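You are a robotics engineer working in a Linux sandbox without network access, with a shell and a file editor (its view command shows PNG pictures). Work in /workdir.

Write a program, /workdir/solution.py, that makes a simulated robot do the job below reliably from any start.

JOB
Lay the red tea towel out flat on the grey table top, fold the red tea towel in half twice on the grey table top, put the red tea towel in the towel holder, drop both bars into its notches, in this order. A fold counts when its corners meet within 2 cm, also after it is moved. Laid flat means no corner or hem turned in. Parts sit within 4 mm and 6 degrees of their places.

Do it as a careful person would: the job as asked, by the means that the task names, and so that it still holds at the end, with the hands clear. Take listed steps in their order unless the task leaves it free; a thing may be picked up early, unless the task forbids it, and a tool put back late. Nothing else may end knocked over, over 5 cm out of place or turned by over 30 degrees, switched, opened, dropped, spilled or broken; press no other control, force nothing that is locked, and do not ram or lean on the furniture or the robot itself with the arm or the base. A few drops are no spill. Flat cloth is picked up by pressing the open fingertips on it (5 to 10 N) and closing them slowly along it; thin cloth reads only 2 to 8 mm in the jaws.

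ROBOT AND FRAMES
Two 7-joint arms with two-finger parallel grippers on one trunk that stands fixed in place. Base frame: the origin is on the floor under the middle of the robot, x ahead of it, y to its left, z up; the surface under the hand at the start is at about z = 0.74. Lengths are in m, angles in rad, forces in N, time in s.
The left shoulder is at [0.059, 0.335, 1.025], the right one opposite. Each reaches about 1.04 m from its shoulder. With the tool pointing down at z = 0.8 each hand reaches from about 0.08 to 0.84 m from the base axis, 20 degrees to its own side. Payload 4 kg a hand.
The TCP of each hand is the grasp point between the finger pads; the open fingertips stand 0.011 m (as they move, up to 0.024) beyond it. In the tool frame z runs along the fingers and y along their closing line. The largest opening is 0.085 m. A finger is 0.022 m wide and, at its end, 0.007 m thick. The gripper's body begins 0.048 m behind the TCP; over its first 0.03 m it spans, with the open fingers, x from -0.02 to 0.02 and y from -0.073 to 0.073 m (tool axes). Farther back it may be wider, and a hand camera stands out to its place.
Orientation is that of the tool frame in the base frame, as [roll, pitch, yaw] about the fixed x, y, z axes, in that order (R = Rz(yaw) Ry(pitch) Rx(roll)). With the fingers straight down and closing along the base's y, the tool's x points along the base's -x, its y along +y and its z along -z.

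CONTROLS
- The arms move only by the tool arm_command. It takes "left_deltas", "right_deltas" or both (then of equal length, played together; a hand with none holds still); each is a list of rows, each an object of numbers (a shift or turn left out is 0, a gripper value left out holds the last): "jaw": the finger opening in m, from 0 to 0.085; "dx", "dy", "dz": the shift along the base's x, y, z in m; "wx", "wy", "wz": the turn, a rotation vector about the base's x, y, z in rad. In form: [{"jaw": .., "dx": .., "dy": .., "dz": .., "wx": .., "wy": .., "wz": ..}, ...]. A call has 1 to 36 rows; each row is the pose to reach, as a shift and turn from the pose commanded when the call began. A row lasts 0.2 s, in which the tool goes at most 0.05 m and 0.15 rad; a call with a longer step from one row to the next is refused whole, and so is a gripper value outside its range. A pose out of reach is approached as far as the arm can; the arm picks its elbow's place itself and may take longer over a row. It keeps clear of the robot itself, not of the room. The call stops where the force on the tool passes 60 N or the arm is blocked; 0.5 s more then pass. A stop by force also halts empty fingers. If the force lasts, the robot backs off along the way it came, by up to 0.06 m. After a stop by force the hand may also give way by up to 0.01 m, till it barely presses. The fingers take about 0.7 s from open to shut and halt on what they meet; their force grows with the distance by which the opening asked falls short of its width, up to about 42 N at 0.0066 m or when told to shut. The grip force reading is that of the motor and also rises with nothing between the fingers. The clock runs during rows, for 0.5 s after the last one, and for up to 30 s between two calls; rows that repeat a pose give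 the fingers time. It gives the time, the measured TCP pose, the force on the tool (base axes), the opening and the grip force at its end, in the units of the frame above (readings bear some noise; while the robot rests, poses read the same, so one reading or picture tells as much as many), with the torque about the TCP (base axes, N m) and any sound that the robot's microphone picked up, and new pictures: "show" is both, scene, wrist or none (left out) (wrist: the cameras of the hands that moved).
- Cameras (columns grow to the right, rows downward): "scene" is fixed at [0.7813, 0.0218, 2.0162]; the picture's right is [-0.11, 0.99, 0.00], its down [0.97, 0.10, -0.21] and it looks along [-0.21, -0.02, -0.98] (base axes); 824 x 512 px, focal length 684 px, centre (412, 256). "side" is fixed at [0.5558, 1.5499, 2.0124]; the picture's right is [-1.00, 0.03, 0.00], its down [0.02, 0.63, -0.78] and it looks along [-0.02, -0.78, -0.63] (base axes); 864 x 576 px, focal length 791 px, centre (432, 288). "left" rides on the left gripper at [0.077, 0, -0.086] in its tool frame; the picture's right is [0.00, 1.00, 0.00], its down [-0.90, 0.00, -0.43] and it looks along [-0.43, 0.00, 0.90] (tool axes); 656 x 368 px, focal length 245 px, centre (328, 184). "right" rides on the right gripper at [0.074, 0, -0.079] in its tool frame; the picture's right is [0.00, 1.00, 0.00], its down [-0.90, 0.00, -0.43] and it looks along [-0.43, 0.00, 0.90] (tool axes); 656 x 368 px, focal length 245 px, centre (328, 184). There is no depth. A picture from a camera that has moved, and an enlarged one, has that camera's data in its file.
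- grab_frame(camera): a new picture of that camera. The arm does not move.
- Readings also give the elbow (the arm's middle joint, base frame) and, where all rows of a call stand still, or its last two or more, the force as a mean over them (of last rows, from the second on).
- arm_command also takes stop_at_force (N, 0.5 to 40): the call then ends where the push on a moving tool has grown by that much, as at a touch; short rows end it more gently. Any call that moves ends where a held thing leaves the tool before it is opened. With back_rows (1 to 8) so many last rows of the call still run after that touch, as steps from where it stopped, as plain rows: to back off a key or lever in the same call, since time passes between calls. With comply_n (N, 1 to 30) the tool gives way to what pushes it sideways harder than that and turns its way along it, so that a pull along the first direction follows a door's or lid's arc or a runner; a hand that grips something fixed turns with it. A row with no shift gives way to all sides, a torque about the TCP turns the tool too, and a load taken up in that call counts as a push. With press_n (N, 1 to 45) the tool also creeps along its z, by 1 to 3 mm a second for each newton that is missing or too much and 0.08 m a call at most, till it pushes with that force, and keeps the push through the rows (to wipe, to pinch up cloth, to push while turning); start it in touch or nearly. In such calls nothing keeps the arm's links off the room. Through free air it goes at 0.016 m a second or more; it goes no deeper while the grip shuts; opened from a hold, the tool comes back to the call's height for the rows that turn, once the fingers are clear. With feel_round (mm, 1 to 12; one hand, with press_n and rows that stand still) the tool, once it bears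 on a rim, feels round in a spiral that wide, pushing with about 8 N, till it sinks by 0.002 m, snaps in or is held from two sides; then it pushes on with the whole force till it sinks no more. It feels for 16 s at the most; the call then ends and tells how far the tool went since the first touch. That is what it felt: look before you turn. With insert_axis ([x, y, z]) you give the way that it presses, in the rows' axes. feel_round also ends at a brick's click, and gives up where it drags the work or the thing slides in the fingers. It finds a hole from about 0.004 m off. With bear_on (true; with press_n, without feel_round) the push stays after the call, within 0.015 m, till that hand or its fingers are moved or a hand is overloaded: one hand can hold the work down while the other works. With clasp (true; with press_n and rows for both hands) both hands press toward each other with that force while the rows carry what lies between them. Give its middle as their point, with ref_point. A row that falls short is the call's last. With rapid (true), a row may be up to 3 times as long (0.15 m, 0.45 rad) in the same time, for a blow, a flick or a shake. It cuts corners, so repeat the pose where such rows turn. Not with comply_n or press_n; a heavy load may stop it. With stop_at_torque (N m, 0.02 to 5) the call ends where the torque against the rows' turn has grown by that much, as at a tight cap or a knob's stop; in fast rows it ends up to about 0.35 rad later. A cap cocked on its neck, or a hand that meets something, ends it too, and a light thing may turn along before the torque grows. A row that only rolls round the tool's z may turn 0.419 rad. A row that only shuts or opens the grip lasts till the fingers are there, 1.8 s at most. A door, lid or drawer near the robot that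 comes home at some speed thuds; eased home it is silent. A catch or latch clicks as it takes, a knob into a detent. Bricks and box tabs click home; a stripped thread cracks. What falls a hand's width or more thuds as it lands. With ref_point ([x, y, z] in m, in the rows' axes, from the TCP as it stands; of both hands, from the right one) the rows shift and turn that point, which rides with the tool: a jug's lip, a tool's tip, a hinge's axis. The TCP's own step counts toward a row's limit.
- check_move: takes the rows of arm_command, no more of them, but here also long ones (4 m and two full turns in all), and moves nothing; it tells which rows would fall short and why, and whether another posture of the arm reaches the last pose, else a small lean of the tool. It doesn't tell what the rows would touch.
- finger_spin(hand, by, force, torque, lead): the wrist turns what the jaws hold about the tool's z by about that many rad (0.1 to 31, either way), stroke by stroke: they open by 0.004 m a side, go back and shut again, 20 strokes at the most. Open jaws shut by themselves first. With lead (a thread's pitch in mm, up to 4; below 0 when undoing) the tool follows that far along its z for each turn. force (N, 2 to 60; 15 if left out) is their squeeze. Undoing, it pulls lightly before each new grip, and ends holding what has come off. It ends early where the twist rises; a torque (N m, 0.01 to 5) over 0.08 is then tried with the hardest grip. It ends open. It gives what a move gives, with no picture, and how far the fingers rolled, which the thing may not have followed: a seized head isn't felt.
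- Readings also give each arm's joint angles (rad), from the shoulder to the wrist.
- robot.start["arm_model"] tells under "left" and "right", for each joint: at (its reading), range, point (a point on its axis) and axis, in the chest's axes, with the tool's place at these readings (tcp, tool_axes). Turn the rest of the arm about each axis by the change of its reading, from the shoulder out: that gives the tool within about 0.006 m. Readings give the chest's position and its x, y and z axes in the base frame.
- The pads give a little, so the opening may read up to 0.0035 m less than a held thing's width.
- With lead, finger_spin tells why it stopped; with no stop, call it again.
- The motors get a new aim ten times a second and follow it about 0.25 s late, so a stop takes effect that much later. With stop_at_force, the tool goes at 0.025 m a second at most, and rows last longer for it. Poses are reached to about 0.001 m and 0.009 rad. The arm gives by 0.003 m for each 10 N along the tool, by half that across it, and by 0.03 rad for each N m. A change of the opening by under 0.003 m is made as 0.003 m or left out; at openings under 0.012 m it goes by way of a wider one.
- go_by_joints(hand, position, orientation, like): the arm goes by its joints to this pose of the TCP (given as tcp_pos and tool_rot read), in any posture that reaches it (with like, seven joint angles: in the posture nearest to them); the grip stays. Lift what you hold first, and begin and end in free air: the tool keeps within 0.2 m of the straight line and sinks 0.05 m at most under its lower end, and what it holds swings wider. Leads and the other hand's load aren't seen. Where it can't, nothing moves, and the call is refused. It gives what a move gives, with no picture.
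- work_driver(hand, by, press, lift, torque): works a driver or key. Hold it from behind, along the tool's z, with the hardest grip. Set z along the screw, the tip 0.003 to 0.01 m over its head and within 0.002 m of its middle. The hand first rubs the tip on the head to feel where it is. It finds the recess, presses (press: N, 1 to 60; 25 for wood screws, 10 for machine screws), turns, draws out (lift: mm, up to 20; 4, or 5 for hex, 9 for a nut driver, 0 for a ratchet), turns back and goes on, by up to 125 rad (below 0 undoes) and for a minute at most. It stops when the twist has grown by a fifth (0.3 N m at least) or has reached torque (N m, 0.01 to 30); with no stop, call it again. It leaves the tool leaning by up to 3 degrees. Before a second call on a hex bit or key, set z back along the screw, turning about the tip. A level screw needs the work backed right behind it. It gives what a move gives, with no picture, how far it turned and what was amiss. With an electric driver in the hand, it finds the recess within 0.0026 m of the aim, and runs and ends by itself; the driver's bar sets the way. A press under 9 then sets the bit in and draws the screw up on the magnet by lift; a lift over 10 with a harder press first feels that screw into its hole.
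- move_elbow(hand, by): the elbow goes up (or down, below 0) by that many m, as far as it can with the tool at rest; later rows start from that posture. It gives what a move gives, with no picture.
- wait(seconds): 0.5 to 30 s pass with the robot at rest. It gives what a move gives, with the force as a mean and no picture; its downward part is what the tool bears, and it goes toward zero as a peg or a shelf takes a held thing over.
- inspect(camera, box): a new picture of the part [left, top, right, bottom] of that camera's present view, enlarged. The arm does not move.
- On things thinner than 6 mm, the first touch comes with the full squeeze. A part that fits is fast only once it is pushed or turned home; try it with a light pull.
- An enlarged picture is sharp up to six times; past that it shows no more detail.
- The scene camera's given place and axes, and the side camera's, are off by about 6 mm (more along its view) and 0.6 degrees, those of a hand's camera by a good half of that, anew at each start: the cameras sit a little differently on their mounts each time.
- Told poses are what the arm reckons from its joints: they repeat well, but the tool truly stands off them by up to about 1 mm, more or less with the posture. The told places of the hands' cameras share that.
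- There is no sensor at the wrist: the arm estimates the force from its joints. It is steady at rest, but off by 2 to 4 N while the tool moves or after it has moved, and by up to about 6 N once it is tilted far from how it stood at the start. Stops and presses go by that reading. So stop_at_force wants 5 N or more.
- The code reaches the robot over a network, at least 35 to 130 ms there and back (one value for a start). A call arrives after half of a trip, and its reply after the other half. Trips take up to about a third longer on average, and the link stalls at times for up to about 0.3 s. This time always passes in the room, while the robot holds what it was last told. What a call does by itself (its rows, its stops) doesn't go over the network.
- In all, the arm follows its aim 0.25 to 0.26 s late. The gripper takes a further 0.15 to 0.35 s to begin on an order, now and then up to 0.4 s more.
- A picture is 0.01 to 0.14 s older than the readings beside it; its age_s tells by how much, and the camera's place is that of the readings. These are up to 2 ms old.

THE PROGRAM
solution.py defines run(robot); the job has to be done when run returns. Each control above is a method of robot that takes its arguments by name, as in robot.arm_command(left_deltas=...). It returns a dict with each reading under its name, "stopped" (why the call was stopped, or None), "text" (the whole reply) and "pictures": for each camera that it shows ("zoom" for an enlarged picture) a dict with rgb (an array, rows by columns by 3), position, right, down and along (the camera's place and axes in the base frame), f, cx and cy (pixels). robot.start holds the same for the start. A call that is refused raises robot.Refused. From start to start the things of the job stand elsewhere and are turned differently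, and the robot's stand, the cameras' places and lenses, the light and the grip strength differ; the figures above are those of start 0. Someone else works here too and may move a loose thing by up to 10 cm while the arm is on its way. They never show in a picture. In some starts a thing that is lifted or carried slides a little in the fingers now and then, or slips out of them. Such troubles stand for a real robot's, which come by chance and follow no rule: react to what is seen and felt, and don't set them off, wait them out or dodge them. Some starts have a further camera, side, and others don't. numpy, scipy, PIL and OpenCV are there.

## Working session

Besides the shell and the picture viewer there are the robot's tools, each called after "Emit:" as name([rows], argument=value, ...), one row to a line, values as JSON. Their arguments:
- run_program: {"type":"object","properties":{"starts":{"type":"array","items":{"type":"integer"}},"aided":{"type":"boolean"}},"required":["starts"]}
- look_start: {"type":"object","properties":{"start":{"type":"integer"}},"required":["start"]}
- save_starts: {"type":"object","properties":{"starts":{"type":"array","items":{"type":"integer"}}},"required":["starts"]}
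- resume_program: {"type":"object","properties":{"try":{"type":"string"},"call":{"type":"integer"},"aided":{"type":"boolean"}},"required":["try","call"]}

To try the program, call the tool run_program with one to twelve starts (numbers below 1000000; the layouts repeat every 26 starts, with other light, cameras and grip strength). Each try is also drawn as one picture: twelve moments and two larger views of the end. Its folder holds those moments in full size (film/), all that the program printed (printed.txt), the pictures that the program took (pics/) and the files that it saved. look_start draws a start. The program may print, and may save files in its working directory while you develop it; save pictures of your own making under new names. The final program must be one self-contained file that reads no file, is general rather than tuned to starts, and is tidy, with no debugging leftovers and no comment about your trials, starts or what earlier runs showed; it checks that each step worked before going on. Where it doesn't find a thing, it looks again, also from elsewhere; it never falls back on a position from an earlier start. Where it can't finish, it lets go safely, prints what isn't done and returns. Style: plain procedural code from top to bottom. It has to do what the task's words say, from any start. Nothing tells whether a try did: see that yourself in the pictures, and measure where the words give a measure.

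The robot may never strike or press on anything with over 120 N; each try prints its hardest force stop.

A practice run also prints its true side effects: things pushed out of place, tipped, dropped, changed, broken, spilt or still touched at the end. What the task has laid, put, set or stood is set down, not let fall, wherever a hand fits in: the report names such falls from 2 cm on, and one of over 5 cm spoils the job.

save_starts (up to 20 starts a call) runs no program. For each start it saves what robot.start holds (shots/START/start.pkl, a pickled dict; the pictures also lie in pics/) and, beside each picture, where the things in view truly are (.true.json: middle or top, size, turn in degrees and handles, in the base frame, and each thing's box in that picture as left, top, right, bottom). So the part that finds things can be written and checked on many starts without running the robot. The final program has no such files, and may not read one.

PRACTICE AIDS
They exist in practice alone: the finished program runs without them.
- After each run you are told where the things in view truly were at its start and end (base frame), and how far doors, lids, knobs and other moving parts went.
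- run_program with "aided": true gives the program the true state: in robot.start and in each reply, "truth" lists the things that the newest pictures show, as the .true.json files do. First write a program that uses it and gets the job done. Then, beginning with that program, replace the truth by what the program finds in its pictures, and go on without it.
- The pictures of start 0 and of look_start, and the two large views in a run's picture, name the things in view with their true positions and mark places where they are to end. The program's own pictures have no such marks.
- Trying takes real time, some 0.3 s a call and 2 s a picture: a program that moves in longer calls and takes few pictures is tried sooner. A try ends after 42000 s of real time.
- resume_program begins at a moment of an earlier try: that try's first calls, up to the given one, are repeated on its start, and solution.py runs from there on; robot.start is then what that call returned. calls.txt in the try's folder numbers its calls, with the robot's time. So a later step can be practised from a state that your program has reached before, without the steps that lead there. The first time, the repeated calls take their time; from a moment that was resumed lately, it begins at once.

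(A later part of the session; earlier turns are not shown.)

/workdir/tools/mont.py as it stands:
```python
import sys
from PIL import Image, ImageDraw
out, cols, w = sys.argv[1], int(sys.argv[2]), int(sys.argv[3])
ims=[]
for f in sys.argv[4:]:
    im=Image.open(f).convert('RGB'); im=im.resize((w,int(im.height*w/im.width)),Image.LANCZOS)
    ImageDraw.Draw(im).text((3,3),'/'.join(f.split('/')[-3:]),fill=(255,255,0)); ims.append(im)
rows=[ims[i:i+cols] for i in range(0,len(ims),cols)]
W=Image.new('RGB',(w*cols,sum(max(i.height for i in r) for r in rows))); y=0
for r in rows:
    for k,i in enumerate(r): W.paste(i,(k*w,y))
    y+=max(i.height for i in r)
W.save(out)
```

```bash
cd /workdir && cat cloth.py
```

```text
# ---------------------------------------------------------------- handling cloth

def finger_short(jaw):
    """How far the open fingertips stay behind the place of the shut ones."""
    return 0.013 * (jaw / 0.085) ** 2.3


def level_lean(hand, xy, yaw, most=0.5):
    """A lean about the closing line that reaches xy, so that both fingertips meet the table together."""
    return reach_lean(hand, at(xy, 0.0), way=along(yaw), most=most)


def side_yaw(hand):
    """The yaw at which the hand's camera stands toward the other hand."""
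    return math.pi - SIDE[hand] * math.pi / 2


def zone_view(pics, height=0.002):
    table = S["table"]
    return cloth_view(pics, np.array([table["near"] - 0.03, table["middle"] - 0.42]), np.array([table["far"], table["left"] + 0.03]), height)


def survey_pictures(x=None):
    """Looks at the free part of the table with both hands' cameras."""
    table = S["table"]
    x = table["front"] + 0.13 if x is None else x
    return list(look({h: {**over(h, np.array([x, table["middle"] + SIDE[h] * 0.16]), side_yaw(h), 0.47), "jaw": 0.085} for h in HANDS}).values())


def survey():
    pics = survey_pictures()
    view = zone_view(pics)
    show("survey", view, find_tips(view) if view else (), pics=pics); st("survey")
    if view is None:
        raise Retry("the towel is not seen")
    return {**view, "pics": pics}


def close_look(aims):
    """Looks closely at a tip with each hand, (tip, yaw) for each, and gives the tips as seen from there."""
    pics = look({h: {**over(h, t["point"] + 0.02 * t["inward"], yaw, 0.225, 0.24), "jaw": 0.07} for h, (t, yaw) in aims.items()})
    found = {}
    for hand, (tip, _) in aims.items():
        view = cloth_view([pics[hand]], tip["point"] - 0.14, tip["point"] + 0.14)
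        tips = find_tips(view) if view else []
        show("close" + hand[0], view, tips, pics=[pics[hand]])
        tips = [t for t in tips if norm(t["point"] - tip["point"]) < 0.035 and t["inward"] @ tip["inward"] > 0.5]
        if tips:
            found[hand] = min(tips, key=lambda t: norm(t["point"] - tip["point"]))
        elif view is not None and np.min(np.linalg.norm(view["outline"][view["free"]] - tip["point"], axis=1), initial=1.0) < 0.012:
            found[hand] = tip
        else:
            raise Retry("the towel is not where it was")
    return found


def find_mount(pics, xy):
    """The shift and turn of a hand's camera at which its pictures of the spread towel round xy agree best."""
    x, y = np.meshgrid(*(np.arange(c - 0.18, c + 0.18, 0.003) for c in xy), indexing="ij")
    grid = np.stack([x, y, np.full_like(x, TOP + 0.002)], -1)
    doubt, fix = np.array([0.004, 0.004, 0.012, 0.006, 0.006, 0.006]), np.zeros(6)

    def misfit(fix, blur, shown=None):
        rgb, seen = map(np.array, zip(*(sample(remounted(pic, fix * doubt), grid) for pic in pics)))
        shown = ndimage.binary_erosion(seen, np.ones((1, 4 * blur + 1, 4 * blur + 1))) if shown is None else shown
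        red = ndimage.gaussian_filter(np.log((rgb[..., 0] + 6) / (rgb[..., 1] + 6)), (0, blur, blur))
        return (red - (red * shown).sum(0) / np.maximum(shown.sum(0), 1))[shown], shown

    for blur in (4, 4, 4, 3, 3, 2, 2, 1, 1, 1, 1):
        error, shown = misfit(fix, blur)
        slopes = np.array([(misfit(fix + 0.1 * step, blur, shown)[0] - error) / 0.1 for step in np.eye(6)])
        weighted = slopes / (error.var() + error ** 2) / (60 * blur ** 2)
        fix = fix - np.linalg.solve(weighted @ slopes.T + np.eye(6), weighted @ error + fix)
    log("mount", (fix * doubt).round(4).tolist(), float(error.std()))
    return fix * doubt if np.abs(fix).max() < 4 else np.zeros(6)


def calibrate(view):
    """Finds how the hands' cameras sit on their mounts, from pictures of the spread towel at several yaws and heights."""
    spots = {h: view["middle"] + [0.0, SIDE[h] * 0.16] for h in HANDS}
    shots = [look({h: over(h, spots[h], side_yaw(h) + SIDE[h] * by, height, 0.2) for h in HANDS})
             for by, height in ((0.0, 0.26), (math.pi / 2, 0.3), (math.pi, 0.26), (math.pi, 0.44), (math.pi / 2, 0.44))]
    pickle.dump((shots, view["pics"], spots), open("calib.pkl", "wb"))
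    S["mount"] = {h: find_mount([shot[h] for shot in shots] + [pic], spots[h]) for h, pic in zip(HANDS, view["pics"])}
    S["calibrated"] = True


def edge_from(view, origin, way, band=0.03):
    """How far the outline lies from origin along way."""
    line = view["outline"] - origin
    far = line @ way
    far = far[(np.abs(line @ across(way)) < band) & (far > 0)]
    return float(np.median(far)) if len(far) else 0.0


def outline_box(view, way):
    """The rectangle that fits the outline, its length about along way, and how far the outline falls short of it or spills over it."""
    angle = math.radians(cv2.minAreaRect(view["outline"].astype(np.float32))[2])
    way, middle = along(heading(way) + wrap(angle - heading(way), math.pi / 2)), view["middle"]
    for _ in range(3):
        ahead, behind = (edge_from(view, middle, s * way, 0.06) for s in (1, -1))
        length, middle = ahead + behind, middle + way * (ahead - behind) / 2
        cuts = [middle + s * way * 0.33 * length for s in (1, -1)]
        sides = np.array([[edge_from(view, cut, s * across(way), 0.12 * length) for s in (1, -1)] for cut in cuts])
        cuts = [cut + across(way) * (left - right) / 2 for cut, (left, right) in zip(cuts, sides)]
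        middle, way, breadth = np.mean(cuts, 0), unit(cuts[0] - cuts[1]), sides.sum() / 2
    own = (view["outline"] - middle) @ np.array([way, across(way)]).T
    out = np.max(np.abs(own) - [length / 2, breadth / 2], axis=1)
    blunt = [np.min(np.linalg.norm(own - [u * length / 2, v * breadth / 2], axis=1)) for u in (-1, 1) for v in (-1, 1)]
    box = {"view": view, "middle": middle, "way": way, "length": length, "breadth": breadth, "short": max(-out.min(), 0.7 * max(blunt)), "spill": out.max(),
           "blunt": max(blunt)}
    log("box", middle, round(math.degrees(heading(way)), 1), *(round(float(box[k]), 4) for k in ("length", "breadth", "short", "spill")), np.array(blunt), np.ptp(own, axis=0), "free", float(view["free"].mean()))
    return box


def measure(view, height):
    """Looks at both ends of the spread towel from close above; gives the rectangle that fits it."""
    box = outline_box(view, [0.0, 1.0])
    by = heading(box["way"]) - math.pi / 2
    pics = look({h: over(h, box["middle"] + SIDE[h] * box["way"] * 0.2, side_yaw(h) + by, 0.27, 0.2) for h in HANDS})
    pics = view["pics"] + list(pics.values())
    view = zone_view(pics, height)
    if view is None:
        raise Retry("the towel is not where it was")
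    show("measure", view, pics=pics); log("gaps", gaps())
    return outline_box(view, box["way"])


def shut(jobs):
    """Presses the open fingers down and shuts them while the inner one stays. A job is (inward, gap)."""
    parts = [1.0] * 5 + list(np.linspace(1, 0, 8)[1:]) + [0.0]
    play({h: [{**S[h], "jaw": gap * k, "tip": S[h]["tip"] + np.r_[inward * gap * (1 - k) / 2, 0.0]} for k in parts] for h, (inward, gap) in jobs.items()}, press_n=7)
    st("shut")
    return all(width(hand) > FIRM for hand in jobs)


def pinch(jobs, aside=0.0):
    """Takes the cloth's edge, the outer finger starting just off it. A job is (edge, inward, depth, yaw)."""
    goals, grips = {}, {}
    for hand, (edge, inward, depth, yaw) in jobs.items():
        gap = depth + 0.012
        closing = across(along(yaw)) * np.sign(across(along(yaw)) @ inward)
        xy = edge + inward * depth - closing * gap / 2
        lean = reach_lean(hand, at(xy, 0.0), (0.0, aside), along(yaw), 0.75)
        lean = reach_lean(hand, at(xy, 0.0)) if lean is None else lean
        if lean is None:
            raise Retry("the towel is out of reach")
        low = 0.007 - finger_short(gap) + 0.011 * math.sin(norm(lean))
        goals[hand] = [{"tip": at(xy, 0.06), "yaw": yaw, "lean": lean, "jaw": gap}, {"tip": at(xy, 0.018)}, {"tip": at(xy, low)}]
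        grips[hand] = (closing, gap)
    move(goals, speed=0.18)
    return shut(grips)


def lifts(hands):
    """Lifts what the hands have pinched a little; if one has no firm hold, they set it down again and let go."""
    spots = {h: S[h]["tip"] for h in hands}
    if all(width(hand) > FIRM for hand in hands):
        try:
            move({h: {"tip": at(spots[h], 0.075)} for h in hands}, speed=0.13, hold=1)
        except Retry as why:
            log("   lift:", str(why)[:70], [width(h) for h in hands])
        if all(holds(hand) for hand in hands):
            return True
        move({h: {"tip": at(spots[h], 0.012)} for h in hands}, speed=0.13)
    log("weak")
    let_go(hands)
    return False


def check_hold(*hands):
    for hand in hands:
        if not holds(hand):
            raise Retry("the %s hand is empty" % hand)


def let_go(hands=HANDS, jaw=0.04):
    """Opens the hands where they are and lifts them clear."""
    move({h: [{"jaw": jaw}, {}, {}, {}, {"tip": at(S[h]["tip"], max(0.1, S[h]["tip"][2] - TOP))}] for h in hands})


def put_down():
    """Draws whatever cloth still hangs from the hands well onto the table, and lets go."""
    hands = [h for h in HANDS if holds(h) and S[h]["tip"][2] > TOP + 0.05]
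    if len(hands) == 1:
        hand, table = hands[0], S["table"]
        move({OTHER[hand]: [{"jaw": 0.04}, {"tip": S[OTHER[hand]]["tip"] + [0.0, -SIDE[hand] * 0.1, 0.08]}, park(OTHER[hand], table["middle"])]})
        move({hand: [{"tip": at([table["front"] + x, table["middle"]], z), "lean": (0.0, 0.0)} for x, z in ((0.1, 0.55), (0.2, 0.2), (0.3, 0.04))]})
    elif hands:
        shift = at([S["table"]["front"] + 0.25, S["table"]["middle"]], 0.04) - (S["left"]["tip"] + S["right"]["tip"]) / 2
        move({h: [{"tip": S[h]["tip"] + shift * [0.5, 1.0, 0.0]}, {"tip": S[h]["tip"] + shift}] for h in HANDS})
    let_go()


def recover():
    """Puts down what is held; arms that have got into an awkward posture first go back to the one they began in."""
    for _ in range(2):
        try:
            put_down()
            if all(abs(joints_of(hand)[2]) < 1.3 for hand in HANDS):
                return
        except Retry as why:
            log("   recover:", str(why)[:70])
        go_home()


def pull_taut(most):
    """Draws the hands apart along y until the cloth pulls; gives the span."""
    span = abs(S["left"]["tip"][1] - S["right"]["tip"][1])
    if most > span:
        move({h: {"tip": S[h]["tip"] + [0.0, SIDE[h] * (most - span) / 2, 0.0]} for h in HANDS}, speed=0.025, stop_at_force=5)
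    check_hold(*HANDS)
    return norm(tip_of("left") - tip_of("right"))


def pair(x, height, span, y=None, **more):
    """Goals for two hands that hold a line along y."""
    y = S["table"]["middle"] if y is None else y
    return {h: {"tip": at([x, y + SIDE[h] * span / 2], height), **more} for h in HANDS}


def together(*pairs):
    return {h: [p[h] for p in pairs] for h in HANDS}


def tip_yaw(hand, tip):
    """The yaw that pinches a tip so that the cloth will face the other hand at yaw pi, and how far reach turns it aside."""
    middle = heading(at(tip["point"], 0.0) - SHOULDER[hand]) + math.pi
    for by in sorted(np.arange(-3.1, 3.11, 0.1), key=abs):
        yaw = middle + wrap(heading(tip["inward"]) - SIDE[hand] * math.pi / 2 + by - middle)
        if abs(yaw - middle) < math.pi - 0.25 and level_lean(hand, tip["point"], yaw) is not None:
            return yaw, abs(by)
    return middle, math.pi


def take_tip(hand, tip):
    """Pinches a tip of the towel along its middle line."""
    for depth in (0.04, 0.046, 0.052):
        tip = close_look({hand: (tip, tip_yaw(hand, tip)[0])})[hand]
        pinch({hand: (tip["point"], tip["inward"], depth, tip_yaw(hand, tip)[0])})
        if lifts([hand]):
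            return
    raise Retry("a tip of the towel cannot be pinched")


def park(hand, y):
    """The goal where a hand waits while the other one works round y."""
    y = SIDE[hand] * max(SIDE[hand] * y + 0.33, 0.1)
    return {"tip": at([S["table"]["front"] + 0.02, y], 0.25), "lean": (0.0, 0.0), "yaw": math.pi}


def draw_in(span, length, end, low=0.01, y=None):
    """Lets the held cloth hang beyond the table's near edge and draws it in over that edge, until the hands are at x = end."""
    near = S["table"]["near"]
    legs = [pair(x, z, span, y) for x, z in ((near - 0.04, length + 0.04), (near - 0.04, max(0.08, length - 0.13)), (near + 0.04, 0.065),
                                               (min(near + 0.13, end - 0.03), max(low, 0.028)), (end - 0.01, max(low, 0.016)), (end, low))]
    for leg in legs:
        for hand in HANDS:
            leg[hand]["lean"] = (0.0, 0.0)
    move(together(*legs[:2]), speed=0.2); st("over")
    check_hold(*HANDS)
    move(together(*legs[2:]), speed=0.17)
    check_hold(*HANDS); st("laid")


def take_lowest(holder):
    """Hangs the towel from one hand, draws it in over the table's edge and takes its free end with the other hand."""
    near, middle = S["table"]["near"], S["table"]["middle"]
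    taker, side = OTHER[holder], SIDE[holder]
    y = np.clip(0.0, middle - 0.15, middle + 0.15)
    move({holder: [{"tip": at(S[holder]["tip"], 0.2), "lean": (0.0, 0.0)}, {"tip": at([near + 0.12, y], 0.6), "yaw": side_yaw(holder)}],
          taker: park(taker, y)})
    check_hold(holder); st("hang")
    move({holder: [{"tip": at([max(near - 0.07, 0.19), y], height)} for height in (0.6, 0.4)]}, speed=0.2); st("over")
    spot = np.array([near + 0.12, y + side * 0.03])
    reply = move({holder: [{"tip": at([near + 0.1, y + side * 0.03], 0.3)}, {"tip": at([near + 0.43, y + side * 0.15], 0.3)}, {}],
                  taker: [{}, {"yaw": side_yaw(holder), "jaw": 0.06}, over(taker, spot, side_yaw(holder), 0.307)]}, speed=0.2, show="wrist")
    check_hold(holder); st("strip")
    view = zone_view([reply["pictures"][taker]])
    tips = find_tips(view) if view else []
    show("strip", view, tips, pics=[reply["pictures"][taker]])
    if not tips:
        raise Retry("no free end")
    take_tip(taker, max(tips, key=lambda t: norm(t["point"] - S[holder]["tip"][:2]) + 0.04 * t["clean"]))


def stretch(height, slack, most):
    """Raises both hands with the cloth between them and pulls it taut; gives the span."""
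    hang = pair(S["table"]["near"] + 0.08, height, slack, lean=(0.0, 0.0), yaw=math.pi)
    move(hang)
    return pull_taut(most) - 0.007


def lay_diagonal():
    """Lays the towel down doubled along the line between the hands. Gives the hand at which the upper layer's long hem ends."""
    table = S["table"]
    span = stretch(0.33, 0.4, 0.6)
    log("diagonal span", span); st("taut")
    end = max(table["near"] + 0.33, 0.62)
    draw_in(span, 0.29, end, 0.045, table["middle"] + 0.015)
    if span < 0.5:
        return None
    pics = [grab(hand) for hand in HANDS]
    view = zone_view(pics)
    spots = [np.array([end - x, table["middle"] + 0.015 + y]) for x in (0.06, 0.1) for y in (-0.1, -0.05, 0.0, 0.05, 0.1)]
    twist = sum(weave_match(view, spot, [0.0, 1.0]) for spot in spots) if view else 0j
    show("twist", view, marks=spots, pics=pics); log("twist", twist)
    return "left" if twist.imag < 0 else "right"


def hand_over(hand):
    """Sets one hand's end of the towel down and lifts that hand."""
    move({hand: {"tip": at(S[hand]["tip"][:2] - [0.0, SIDE[hand] * 0.025], 0.014)}}, speed=0.1)
    let_go([hand])


def take_peak(hand):
    """Takes the corner of the upper layer that lies on this hand's side; False if no flat corner is there."""
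    held = S[OTHER[hand]]["tip"][:2]
    spot = held + [-0.26, SIDE[hand] * 0.39]
    yaw = side_yaw(OTHER[hand])
    pic = look({hand: {**over(hand, spot, yaw, 0.357), "jaw": 0.07}})[hand]
    view = zone_view([pic])
    tips = find_tips(view) if view else []
    show("peak", view, tips, pics=[pic])
    tips = [t for t in tips if norm(t["point"] - spot) < 0.1 and t["angle"] < 2.0 and t["weave"] > 0.3]
    if tips:
        take_tip(hand, max(tips, key=lambda t: norm(t["point"] - held)))
    return bool(tips)


def open_out(view, tips):
    """Finds a diagonal by letting the towel hang, goes on from there to a long hem, and lays the towel down from that."""
    def merit(choice):
        hand, tip = choice
        return (0.5 * tip["clean"] + tip["plain"] - tip["bulk"] + 4 * norm(tip["point"] - view["middle"]) + 1.5 * tip["point"][0]
                - 0.7 * tip_yaw(hand, tip)[1] - norm(tip["point"] - SHOULDER[hand][:2]))

    holder, tip = max(((h, t) for h in HANDS for t in tips), key=merit)
    move({OTHER[holder]: park(OTHER[holder], tip["point"][1])})
    take_tip(holder, tip)
    for _ in range(3):
        take_lowest(holder)
        keeper = lay_diagonal()
        holder = keeper or OTHER[holder]
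        hand_over(OTHER[holder])
        if keeper and take_peak(OTHER[holder]):
            span = stretch(0.39, 0.38, LONG)
            log("hem span", span); st("taut")
            draw_in(span, SHORT, S["table"]["front"] + SHORT - 0.015, 0.014)
            break
    let_go()


def long_hems(view, tips):
    """The pairs of corners, the left one first, that a straight long hem joins."""
    pairs = []
    for a, b in zip(tips, tips[1:] + tips[:1]):
        a, b = sorted((a, b), key=lambda t: -t["point"][1])
        way = unit(a["point"] - b["point"])
        hem = np.linspace(a["point"], b["point"], 12)
        straight = all(np.min(np.linalg.norm(view["outline"] - p, axis=1)) < 0.045 for p in hem)
        square = all(1.2 < t["angle"] < 2.05 and t["weave"] > 0.3 for t in (a, b))
        if straight and square and way[1] > 0.75 and LONG - 0.06 < norm(a["point"] - b["point"]) < LONG + 0.025:
            pairs.append((a, b))
    return pairs


def lay_from_hem(ends, deeper):
    """Takes a long hem by its corners, lets the towel hang from it, and draws it in over the table's edge."""
    way = unit(ends[0]["point"] - ends[1]["point"])
    inward = across(way) * np.sign(across(way) @ ends[0]["inward"])
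    yaws = {h: side_yaw(h) + heading(way) - math.pi / 2 for h in HANDS}
    tips = close_look({h: (t, yaws[h]) for h, t in zip(HANDS, ends)})
    pinch({h: (t["point"] - SIDE[h] * 0.014 * way, inward, 0.033 + deeper, yaws[h]) for h, t in tips.items()})
    if not lifts(HANDS):
        return False
    span = norm(S["left"]["tip"] - S["right"]["tip"])
    hang = pair(S["table"]["near"] + 0.08, SHORT + 0.04, span - 0.004)
    for hand in HANDS:
        hang[hand].update(yaw=side_yaw(hand), lean=(0.0, 0.0))
    move(hang)
    check_hold(*HANDS)
    draw_in(span - 0.002, SHORT, S["table"]["front"] + SHORT - 0.02, 0.008)
    if inward[0] > 0:
        move({h: [{"jaw": 0.04, "tip": S[h]["tip"] + [0.018, 0.0, 0.0]}, {}, {}, {}, {"tip": S[h]["tip"] + [0.055, 0.0, 0.0]}] for h in HANDS}, speed=0.08)
    let_go()
    return True


def is_flat(box):
    return box["length"] > LONG - 0.016 and box["breadth"] > SHORT + 0.003 and max(box["short"], box["spill"], box["blunt"]) < 0.0105


def lay_flat():
    """Works on the towel until it lies flat with its long hems along y; gives the rectangle that fits it."""
    lays = misses = 0
    for _ in range(P["tries"]):
        try:
            view = survey()
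            spread = view["area"] / (LONG * SHORT)
            log("spread", spread)
            if spread > 0.8 and not S["calibrated"]:
                calibrate(view)
                continue
            if spread > 0.92 and lays >= 2 and is_flat(box := measure(view, 0.002)):
                return box
            tips = find_tips(view)
            hems = long_hems(view, tips)
            log("hems", [(a["point"].round(3).tolist(), b["point"].round(3).tolist()) for a, b in hems])
            if hems and misses < 3 and lays < (5 if spread > 0.8 else 1):
                laid = lay_from_hem(min(hems, key=lambda e: e[0]["point"][0] + e[1]["point"][0]), 0.004 * misses)
                lays, misses = (lays + 1, 0) if laid else (lays, misses + 1)
            else:
                lays = misses = 0
                open_out(view, tips)
        except Retry as why:
            log("again:", why)
            lays = 0
            recover()
    raise Trouble("the towel does not lie flat")
```

```bash
cd /workdir && for r in 049 054 055 057 058 059 060; do echo == $r; grep -A1 -E '^\[(swing|door|half|up|mid)' runs/${r}_start13/log.txt | grep -v '^--' | sed -e 's/F=\[[^]]*\]//g' -e 's/t=.*real=[0-9]*//' | cut -c1-150 | head -8; done; ls runs/057_start13/*.jpg runs/058_start13/*.jpg runs/059_start13/*.jpg | tr '\n' ' '; cat tools/fake3.py
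```

```text
== 049
[door]  l:[0.469, 0.19, 0.915] y180 w=0.0027  r:[0.37, -0.359, 0.99] y180 w=0.0852 
       [[0.372, 0.436, 0.754], [0.376, 0.43, 0.751], [0.44, 0.128, 0.768], [0.429, 0.138, 0.776]] 0.3 0.927 
[door]  l:[0.529, 0.418, 0.755] y90 w=0.0027  r:[0.37, -0.359, 0.99] y180 w=0.0852 
       [[0.37, 0.436, 0.754], [0.374, 0.431, 0.75], [0.38, 0.381, 0.751], [0.386, 0.372, 0.747]] 0.26 0.779 
== 054
[door]  l:[0.524, 0.417, 0.747] y90 w=0.0033  r:[0.389, -0.36, 0.99] y180 w=0.0852 
       [[0.385, 0.451, 0.754], [0.388, 0.445, 0.75], [0.45, 0.336, 0.75], [0.519, 0.333, 0.743]] 0.25 0.775 
== 055
[swing]  l:[0.415, 0.189, 0.925] y180 w=0.0027  r:[0.39, -0.359, 0.989] y180 w=0.0852 
       [[0.368, 0.433, 0.754], [0.373, 0.428, 0.751], [0.378, 0.15, 0.771], [0.374, 0.185, 0.774]] 0.3 0.936 
[swing]  l:[0.408, 0.298, 0.911] y127 w=0.0027  r:[0.39, -0.36, 0.989] y180 w=0.0852 
       [[0.368, 0.433, 0.754], [0.373, 0.428, 0.751], [0.392, 0.33, 0.751], [0.397, 0.332, 0.757]] 0.28 0.922 
[swing]  l:[0.512, 0.352, 0.84] y90 w=0.0027  r:[0.39, -0.36, 0.989] y180 w=0.0852 
       [[0.368, 0.433, 0.754], [0.373, 0.428, 0.751], [0.4, 0.353, 0.752], [0.417, 0.358, 0.745]] 0.27 0.851 
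[swing]  l:[0.515, 0.383, 0.8] y90 w=0.0027  r:[0.39, -0.36, 0.989] y180 w=0.0852 
       [[0.368, 0.433, 0.754], [0.373, 0.428, 0.751], [0.394, 0.356, 0.754], [0.41, 0.363, 0.744]] 0.26 0.812 
== 057
== 058
[swing]  l:[0.246, 0.189, 0.926] y180 w=0.0027  r:[0.39, -0.365, 0.989] y180 w=0.0 
       [[0.261, 0.434, 0.687], [0.272, 0.426, 0.688], [0.218, 0.157, 0.768], [0.216, 0.169, 0.777]] 0.23 0.938 
[swing]  l:[0.232, 0.298, 0.906] y138 w=0.0027  r:[0.39, -0.365, 0.99] y180 w=0.0 
       [[0.261, 0.435, 0.687], [0.272, 0.426, 0.688], [0.194, 0.339, 0.755], [0.206, 0.337, 0.758]] 0.22 0.917 
[swing]  l:[0.237, 0.317, 0.865] y129 w=0.0027  r:[0.39, -0.365, 0.99] y180 w=0.0 
       [[0.261, 0.435, 0.687], [0.272, 0.426, 0.688], [0.213, 0.354, 0.708], [0.219, 0.355, 0.713]] 0.22 0.877 
[swing]  l:[0.357, 0.381, 0.809] y90 w=0.0027  r:[0.39, -0.365, 0.99] y180 w=0.0 
       [[0.262, 0.442, 0.687], [0.274, 0.433, 0.688], [0.245, 0.394, 0.695], [0.253, 0.395, 0.698]] 0.22 0.82 
== 059
[swing]  l:[0.25, 0.359, 0.916] y127 w=0.0027  r:[0.39, -0.365, 0.99] y180 w=0.0 
       [[0.261, 0.435, 0.687], [0.273, 0.426, 0.687], [0.252, 0.421, 0.767], [0.261, 0.392, 0.761]] 0.21 0.927 
[swing]  l:[0.347, 0.379, 0.86] y98 w=0.0027  r:[0.39, -0.365, 0.99] y180 w=0.0 
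       [[0.262, 0.435, 0.687], [0.273, 0.426, 0.687], [0.258, 0.427, 0.738], [0.293, 0.395, 0.759]] 0.2 0.871 
[swing]  l:[0.37, 0.402, 0.805] y90 w=0.0027  r:[0.39, -0.365, 0.99] y180 w=0.0 
       [[0.26, 0.434, 0.687], [0.273, 0.426, 0.687], [0.252, 0.434, 0.71], [0.279, 0.396, 0.743]] 0.2 0.816 
[door]  l:[0.379, 0.418, 0.751] y90 w=0.0027  r:[0.39, -0.365, 0.99] y180 w=0.0 
       [[0.263, 0.436, 0.688], [0.273, 0.426, 0.688], [0.249, 0.436, 0.692], [0.279, 0.396, 0.743]] 0.2 0.764 
== 060
[swing]  l:[0.234, 0.327, 0.861] y129 w=0.0027  r:[0.39, -0.365, 0.99] y180 w=0.0 
       [[0.269, 0.439, 0.669], [0.278, 0.429, 0.671], [0.202, 0.363, 0.706], [0.211, 0.36, 0.709]] 0.2 0.873 
[swing]  l:[0.351, 0.387, 0.858] y95 w=0.0027  r:[0.39, -0.365, 0.99] y180 w=0.0 
       [[0.273, 0.449, 0.669], [0.282, 0.438, 0.672], [0.257, 0.435, 0.742], [0.266, 0.436, 0.742]] 0.19 0.87 
[door]  l:[0.371, 0.42, 0.751] y90 w=0.0027  r:[0.39, -0.365, 0.99] y180 w=0.0 
       [[0.269, 0.453, 0.669], [0.279, 0.443, 0.671], [0.25, 0.439, 0.742], [0.263, 0.442, 0.741]] 0.19 0.769 
runs/057_start13/v01_flap.jpg runs/057_start13/v02_flap.jpg runs/058_start13/v01_fold.jpg runs/058_start13/v02_fold.jpg runs/058_start13/v03_regrip.jpg runs/058_start13/v04_swing.jpg runs/058_start13/v05_swing.jpg runs/058_start13/v06_swing.jpg runs/058_start13/v07_swing.jpg runs/058_start13/v08_landed.jpg runs/058_start13/v09_loose.jpg runs/058_start13/v10_door.jpg runs/058_start13/v11_pair.jpg runs/058_start13/v12_fold.jpg runs/059_start13/v01_swing.jpg runs/059_start13/v02_swing.jpg runs/059_start13/v03_swing.jpg runs/059_start13/v04_landed.jpg runs/059_start13/v05_loose.jpg runs/059_start13/v06_door.jpg runs/059_start13/v07_pair.jpg runs/059_start13/v08_fold.jpg runs/059_start13/v09_C.jpg runs/059_start13/v10_hang.jpg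 import sys
argv=sys.argv; __name__='x'
exec(open('/workdir/tools/fake.py').read())
P['fake']=1
for kv in argv[1:]: P[kv.split('=')[0]]=float(kv.split('=')[1])
for i in LAY:
    tb=setup(i); T=S['table']; print(tb,end='')
    m=np.array([T['front']+SHORT/4,strip_y()]); survey_pictures(); look({h: over(h, m+[0,SIDE[h]*.2], side_yaw(h), 0.27, 0.2) for h in HANDS})
    sp=dict(middle=m,way=along(math.pi/2),length=.494,breadth=.178,view=0)
    edge_from=lambda v,p,w,b:.247 if abs(w[1])>.5 else .03
    c=stage('E',lambda:raise_end(sp)); stage('K',lambda:plough(c,.178))
    r=stage('lv',lambda:level(sp))
    if r:
        g=stage('drag',lambda:drag(*r))
        if g is not None: stage('fb',lambda:fold_back(g+[-.085,.35],r[0]))
    ls=[l[1] for l in L if l[0]=='leans']
    if ls: print('\n     ',ls[0],ls[min(3,len(ls)-1)],ls[-1],end='')
    if P.get('v'): [print('\n   ',l[1],l[2].round(2),l[3].round(2),round(l[4],2),end='') for l in L if 'strain' in l[0]]
    print([l for l in L if 'off' in l[0]][:2] or ''); L.clear()
```

```bash
cd /workdir && python3 tools/mont.py /tmp/m.jpg 3 620 runs/059_start13/v0[12]_swing.jpg runs/058_start13/v0[45]_swing.jpg runs/061_start13/v04_beforer.jpg runs/061_start13/v06_inr.jpg runs/061_start13/v08_Kr.jpg runs/061_start13/v16_landedr.jpg runs/061_start13/v17_stack.jpg; cat tools/fake.py
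```

```text
# kinematic dry run (least-change IK) of the fold / carry / look / bar motions for all table places
import pickle,sys
for f in ('core','find','cloth','fold','bars','main','dev','exp'): exec(open(f'/workdir/{f}.py').read())
L=[]
def log(*a): L.append(a)
def st(*a): pass
def gaps(): return ''
def trace(*a): pass
def keep(*a): pass
def jw(*a): pass
def edge_middle(box,way,reach): return box['middle']+way*reach
def dump(*a): pass
def watch(*a): pass
def close_look(aims):
    look({h: {**over(h, t["point"] + 0.02 * t["inward"], yaw, 0.225, 0.24), "jaw": 0.07} for h, (t, yaw) in aims.items()}); return {h:t for h,(t,y) in aims.items()}
class Fake:
    class Refused(Exception): pass
    def __init__(s,start):
        s.q={h:np.array(start[h+'_joint angles'],float) for h in HANDS}; s.t=0; s.stat={}; s.jaw=dict.fromkeys(HANDS,0.085); s.grip=0.004
    def rep(s):
        d={'stopped':None,'text':'','time_s':s.t,'chest position':[0,0,1.025],'pictures':{h:{'position':np.zeros(3),'right':UP,'down':UP,'along':UP,'rgb':0} for h in HANDS}}
        for h in HANDS:
            p,ax,_=arm_at(h,s.q[h]); d.update({h+'_tcp_pos':p[-1],h+'_tool_rot':Rotation.from_matrix(ax).as_euler('xyz'),h+'_width':max(s.grip,s.jaw[h]),h+'_joint angles':s.q[h].tolist()})
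        return d
    def grab_frame(s,camera): return s.rep()
    def tally(s):
        x=s.stat; x['gap']=min(x.get('gap',9),clearance(s.q)); x['wall']=min(x.get('wall',9),wall_gap('right',[s.q['right']]))
        for h in HANDS:
            lo,hi=np.transpose(S['arms'][h]['range']); room=np.minimum(s.q[h]-lo,hi-s.q[h])
            if room.min()<x.get('room',(9,))[0]: x['room']=(room.min(),h[0]+str(room.argmin()+1))
    def go_by_joints(s,hand,position,orientation,like):
        dev=norm(arm_at(hand,(s.q[hand]+like)/2)[0][-1]-position); s.stat['dev']=max(s.stat.get('dev',0),dev*(1 if holds(hand) else 0.3)); s.q[hand]=np.array(like); s.stat['n']=s.stat.get('n',0)+1; s.t+=2; s.tally(); return s.rep()
    def arm_command(s,**k):
        hs=[h for h in HANDS if h+'_deltas' in k]; base={h:arm_at(h,s.q[h]) for h in hs}; prev={h:np.zeros(6) for h in hs}; n=len(k[hs[0]+'_deltas']); assert 1<=n<=36
        for i in range(n):
            for h in hs:
                row=k[h+'_deltas'][i]; v=np.array([row[x] for x in ('dx','dy','dz','wx','wy','wz')]); s.jaw[h]=row.get('jaw',s.jaw[h]); assert 0<=s.jaw[h]<=0.085
                assert norm(v[:3]-prev[h][:3])<=0.05 and norm(turn_vector(turn(v[3:])@turn(prev[h][3:]).T))<=0.15,(v,prev); prev[h]=v
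                for _ in range(3):
                    p,ax,J=arm_at(h,s.q[h]); e=np.r_[base[h][0][-1]+v[:3]-p[-1],turn_vector(turn(v[3:])@base[h][1]@ax.T)]
                    s.q[h]=s.q[h]+J.T@np.linalg.solve(J@J.T+1e-5*np.eye(6),e)
            s.tally()
        s.t+=0.2*n+0.5
        return s.rep()
def stage(name,fn):
    S['robot'].stat={}; r=None
    try: r=fn(); err=''
    except Retry as e: err='!!'+str(e)
    x=S['robot'].stat; room=x.get('room',(9,''))
    print(f" {name}:"+(f"g{x['gap']*1000:.0f}" if x.get('gap',9)<0.06 else '')+(f"w{x['wall']*1000:.0f}" if x.get('wall',9)<0.05 else '')+(f"[{room[1]} {room[0]:.2f}]" if room[0]<0.1 else '')+(f"e{x['n']}" if 'n' in x else '')+(f"d{x['dev']*1000:.0f}" if x.get('dev',0)>0.004 else '')+''.join('FLIP' for h in HANDS if abs(S['robot'].q[h][2])>1.4)+err,end='',flush=True); return r
LAY={0:(.578,.026),1:(.678,-.424),4:(.578,-.374),5:(.678,.026),6:(.778,.026),7:(.578,-.174),9:(.728,-.324),10:(.728,-.024),13:(.628,-.024),15:(.678,-.074),17:(.578,-.274),11:(.778,-.224),8:(.628,-.224),14:(.778,-.124)}
def setup(i):
    tb=LAY[i]; start=pickle.load(open(f'/workdir/shots/{i}/start.pkl','rb')); S['arms']=start['arm_model']; S['now']=start
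    for h in HANDS: S.pop(h,None)
    S['robot']=Fake(start); note(S['robot'].rep())
    for h in HANDS: read_hand(h)
    set_table(tb); S['holder']=np.array([tb[0]-.06,tb[1]-.3,0,0]); return tb
if __name__=='__main__':
  only=sys.argv[1].split(',') if len(sys.argv)>1 else None
  for kv in sys.argv[2:]: P[kv.split('=')[0]]=float(kv.split('=')[1])
  want=lambda k: only is None or k in only
  for i in LAY:
    tb=setup(i); T=S['table']; print(tb,end='')
    stage('sv',survey_pictures); m=np.array([T['front']+SHORT/2,T['middle']])
    ends=[dict(point=np.array([T['front']+.02,T['middle']+k*.245]),inward=unit([1,-k]),clean=True) for k in (1,-1)]
    if want('flat'):
      _zv,_ft=zone_view,find_tips
      zone_view=lambda *a:None; show=lambda *a,**k:None
      for holder in HANDS:
        def seq():
            global find_tips,zone_view
            move({OTHER[holder]: park(OTHER[holder], T['middle'])})
            take_tip(holder,dict(point=np.array([tb[0]-.1,T['middle']+.05*SIDE[holder]]),inward=along(1.0+i),clean=True))
            y=np.clip(0.0,T['middle']-.15,T['middle']+.15)
            find_tips=lambda v:[dict(point=np.array([T['near']+.07,y]),inward=along(0.2*SIDE[holder]),clean=True)]; zone_view=lambda *a:1
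            take_lowest(holder); zone_view=lambda *a:None
            lay_diagonal(); k=HANDS[i%2]; hand_over(OTHER[k])
            find_tips=lambda v:[dict(point=S[k]['tip'][:2]+[-.26,-SIDE[k]*.39],inward=unit([1,SIDE[k]*.2]),clean=True,angle=1.5,weave=1)]; zone_view=lambda *a:1
            take_peak(OTHER[k]); zone_view=lambda *a:None
            span=stretch(.39,.38,LONG); draw_in(span,SHORT,T['front']+SHORT-.015,.014); let_go(); survey_pictures()
        stage('open'+holder[0],seq)
      zone_view,find_tips=_zv,_ft
      stage('cal',lambda:[look({h: over(h, m+[0,SIDE[h]*.16], side_yaw(h) + SIDE[h] * by, height, 0.2) for h in HANDS}) for by, height in ((0.0, 0.26), (math.pi / 2, 0.3), (math.pi, 0.26), (math.pi, 0.44), (math.pi / 2, 0.44))]+[survey_pictures(),look({h: over(h, m+[0,SIDE[h]*.2], side_yaw(h), 0.27, 0.2) for h in HANDS})])
      stage('hem',lambda:lay_from_hem(ends,0.0))
      def drop(hs):
        move(pair(T['near']+.08,.39,.38,yaw=math.pi,lean=(0,0),jaw=0.0))
        for h in hs: S[h]['jaw']=0.04
        put_down()
      stage('pd',lambda:[drop(x) for x in ([],['left'],['right'])])
    if want('fold'):
      stage('f1',lambda:[survey_pictures(),first_fold(dict(middle=m,way=np.array([0,1.]),length=LONG,breadth=SHORT))])
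      m=np.array([T['front']+SHORT/4,np.clip(0.05, T['middle'], T['left']-LONG/2-.02)]); survey_pictures(); look({h: over(h, m+[0,SIDE[h]*.2], side_yaw(h), 0.27, 0.2) for h in HANDS})
      def see_stack(hand,middle,way,base=0.0):
        look({hand: {**over(hand, middle, math.pi + wrap(heading(way) - math.pi / 2, math.pi), 0.32, 0.2), "jaw": 0.085}}); return dict(middle=middle,way=way,length=.246,breadth=.178,view=0)
      def fold_point(box,sense,inset): return box['middle']-across(box['way'])*box['breadth']/2+sense*box['way']*(box['length']/2-inset)
      edge_from=lambda *a:.123
      edge_from=lambda v,p,w,b:.247 if b==0.012 else .03 if b==0.01 else .123
      sp=dict(middle=m,way=along(math.pi/2+P.get('skew',0)),length=.494,breadth=.178,view=0)
      edge_from=lambda v,p,w,b:.247 if b==0.012 else .03 if b==0.01 else .053 if b==0.008 else .123
      cloth_view=lambda *a:1; show=lambda *a,**k:None
      e=stage('edge',lambda:to_edge(sp))
      c=stage('door',lambda:second_fold(*e)); print([np.round(l[1],2).tolist() for l in L if l[0]=='flap lean'],end='')
      g=None if c is None else stage('sq',lambda:square_up(c))
      if g is not None:
        b=stage('lk',lambda:[look({'right':over('right',S['holder'][:2],math.pi,.44,.22)}),see_stack('right',g,np.array([0,-1.]))])
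        stage('in',lambda:[into_holder(b[1]),log('END',S['right']['tip'][:2]-S['holder'][:2],S['right']['yaw']),see_stack('right',S['holder'][:2],np.array([0,-1.]))])
        print([(np.round(l[1],3).tolist(),round(math.degrees(l[2])-180)) for l in L if l[0]=='END'][-1:],end='')
        def fb():
            look({"right": over("right", S['holder'][:2] + [0.0, 0.1], math.pi, 0.44, 0.22)}); move({"left": park("left", S["table"]["middle"])})
            pinch_ridge({'right':S['holder'][:2]},[0,1.],.05,.016); move({"right": {"tip": at(S['holder'][:2], 0.55)}}, speed=0.15); put_down()
        stage('fb',fb)
    if want('bars'):
      move({'left':park('left',T['middle'])}); S['robot'].grip=SHAFT; rough_holder=lambda *a:S['holder']
      for side,dx,dy,a in ((-1,-.17,0.05,1.5),(1,-.24,-0.01,1.65)):
        def seq():
            look({'right':{**over('right',S['holder'][:2],math.pi,.44,.22),'jaw':.085}}); look({"right": over("right", S['holder'][:2]-[.2,0], math.pi, 0.4)})
            bar=np.r_[S['holder'][:2]+[dx,dy],a,0]
            look({"right":over("right", bar[:2], math.pi + wrap(bar[2] + math.pi / 2, math.pi), 0.24, 0.1)})
            set_bar(bar,side); move({"right": [{"jaw": 0.026}, {}, {}, {}]}); rise(0.14)
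        stage('bar',seq)
    print([l for l in L if 'winding' in l[0]][:2] or ''); L.clear()
```

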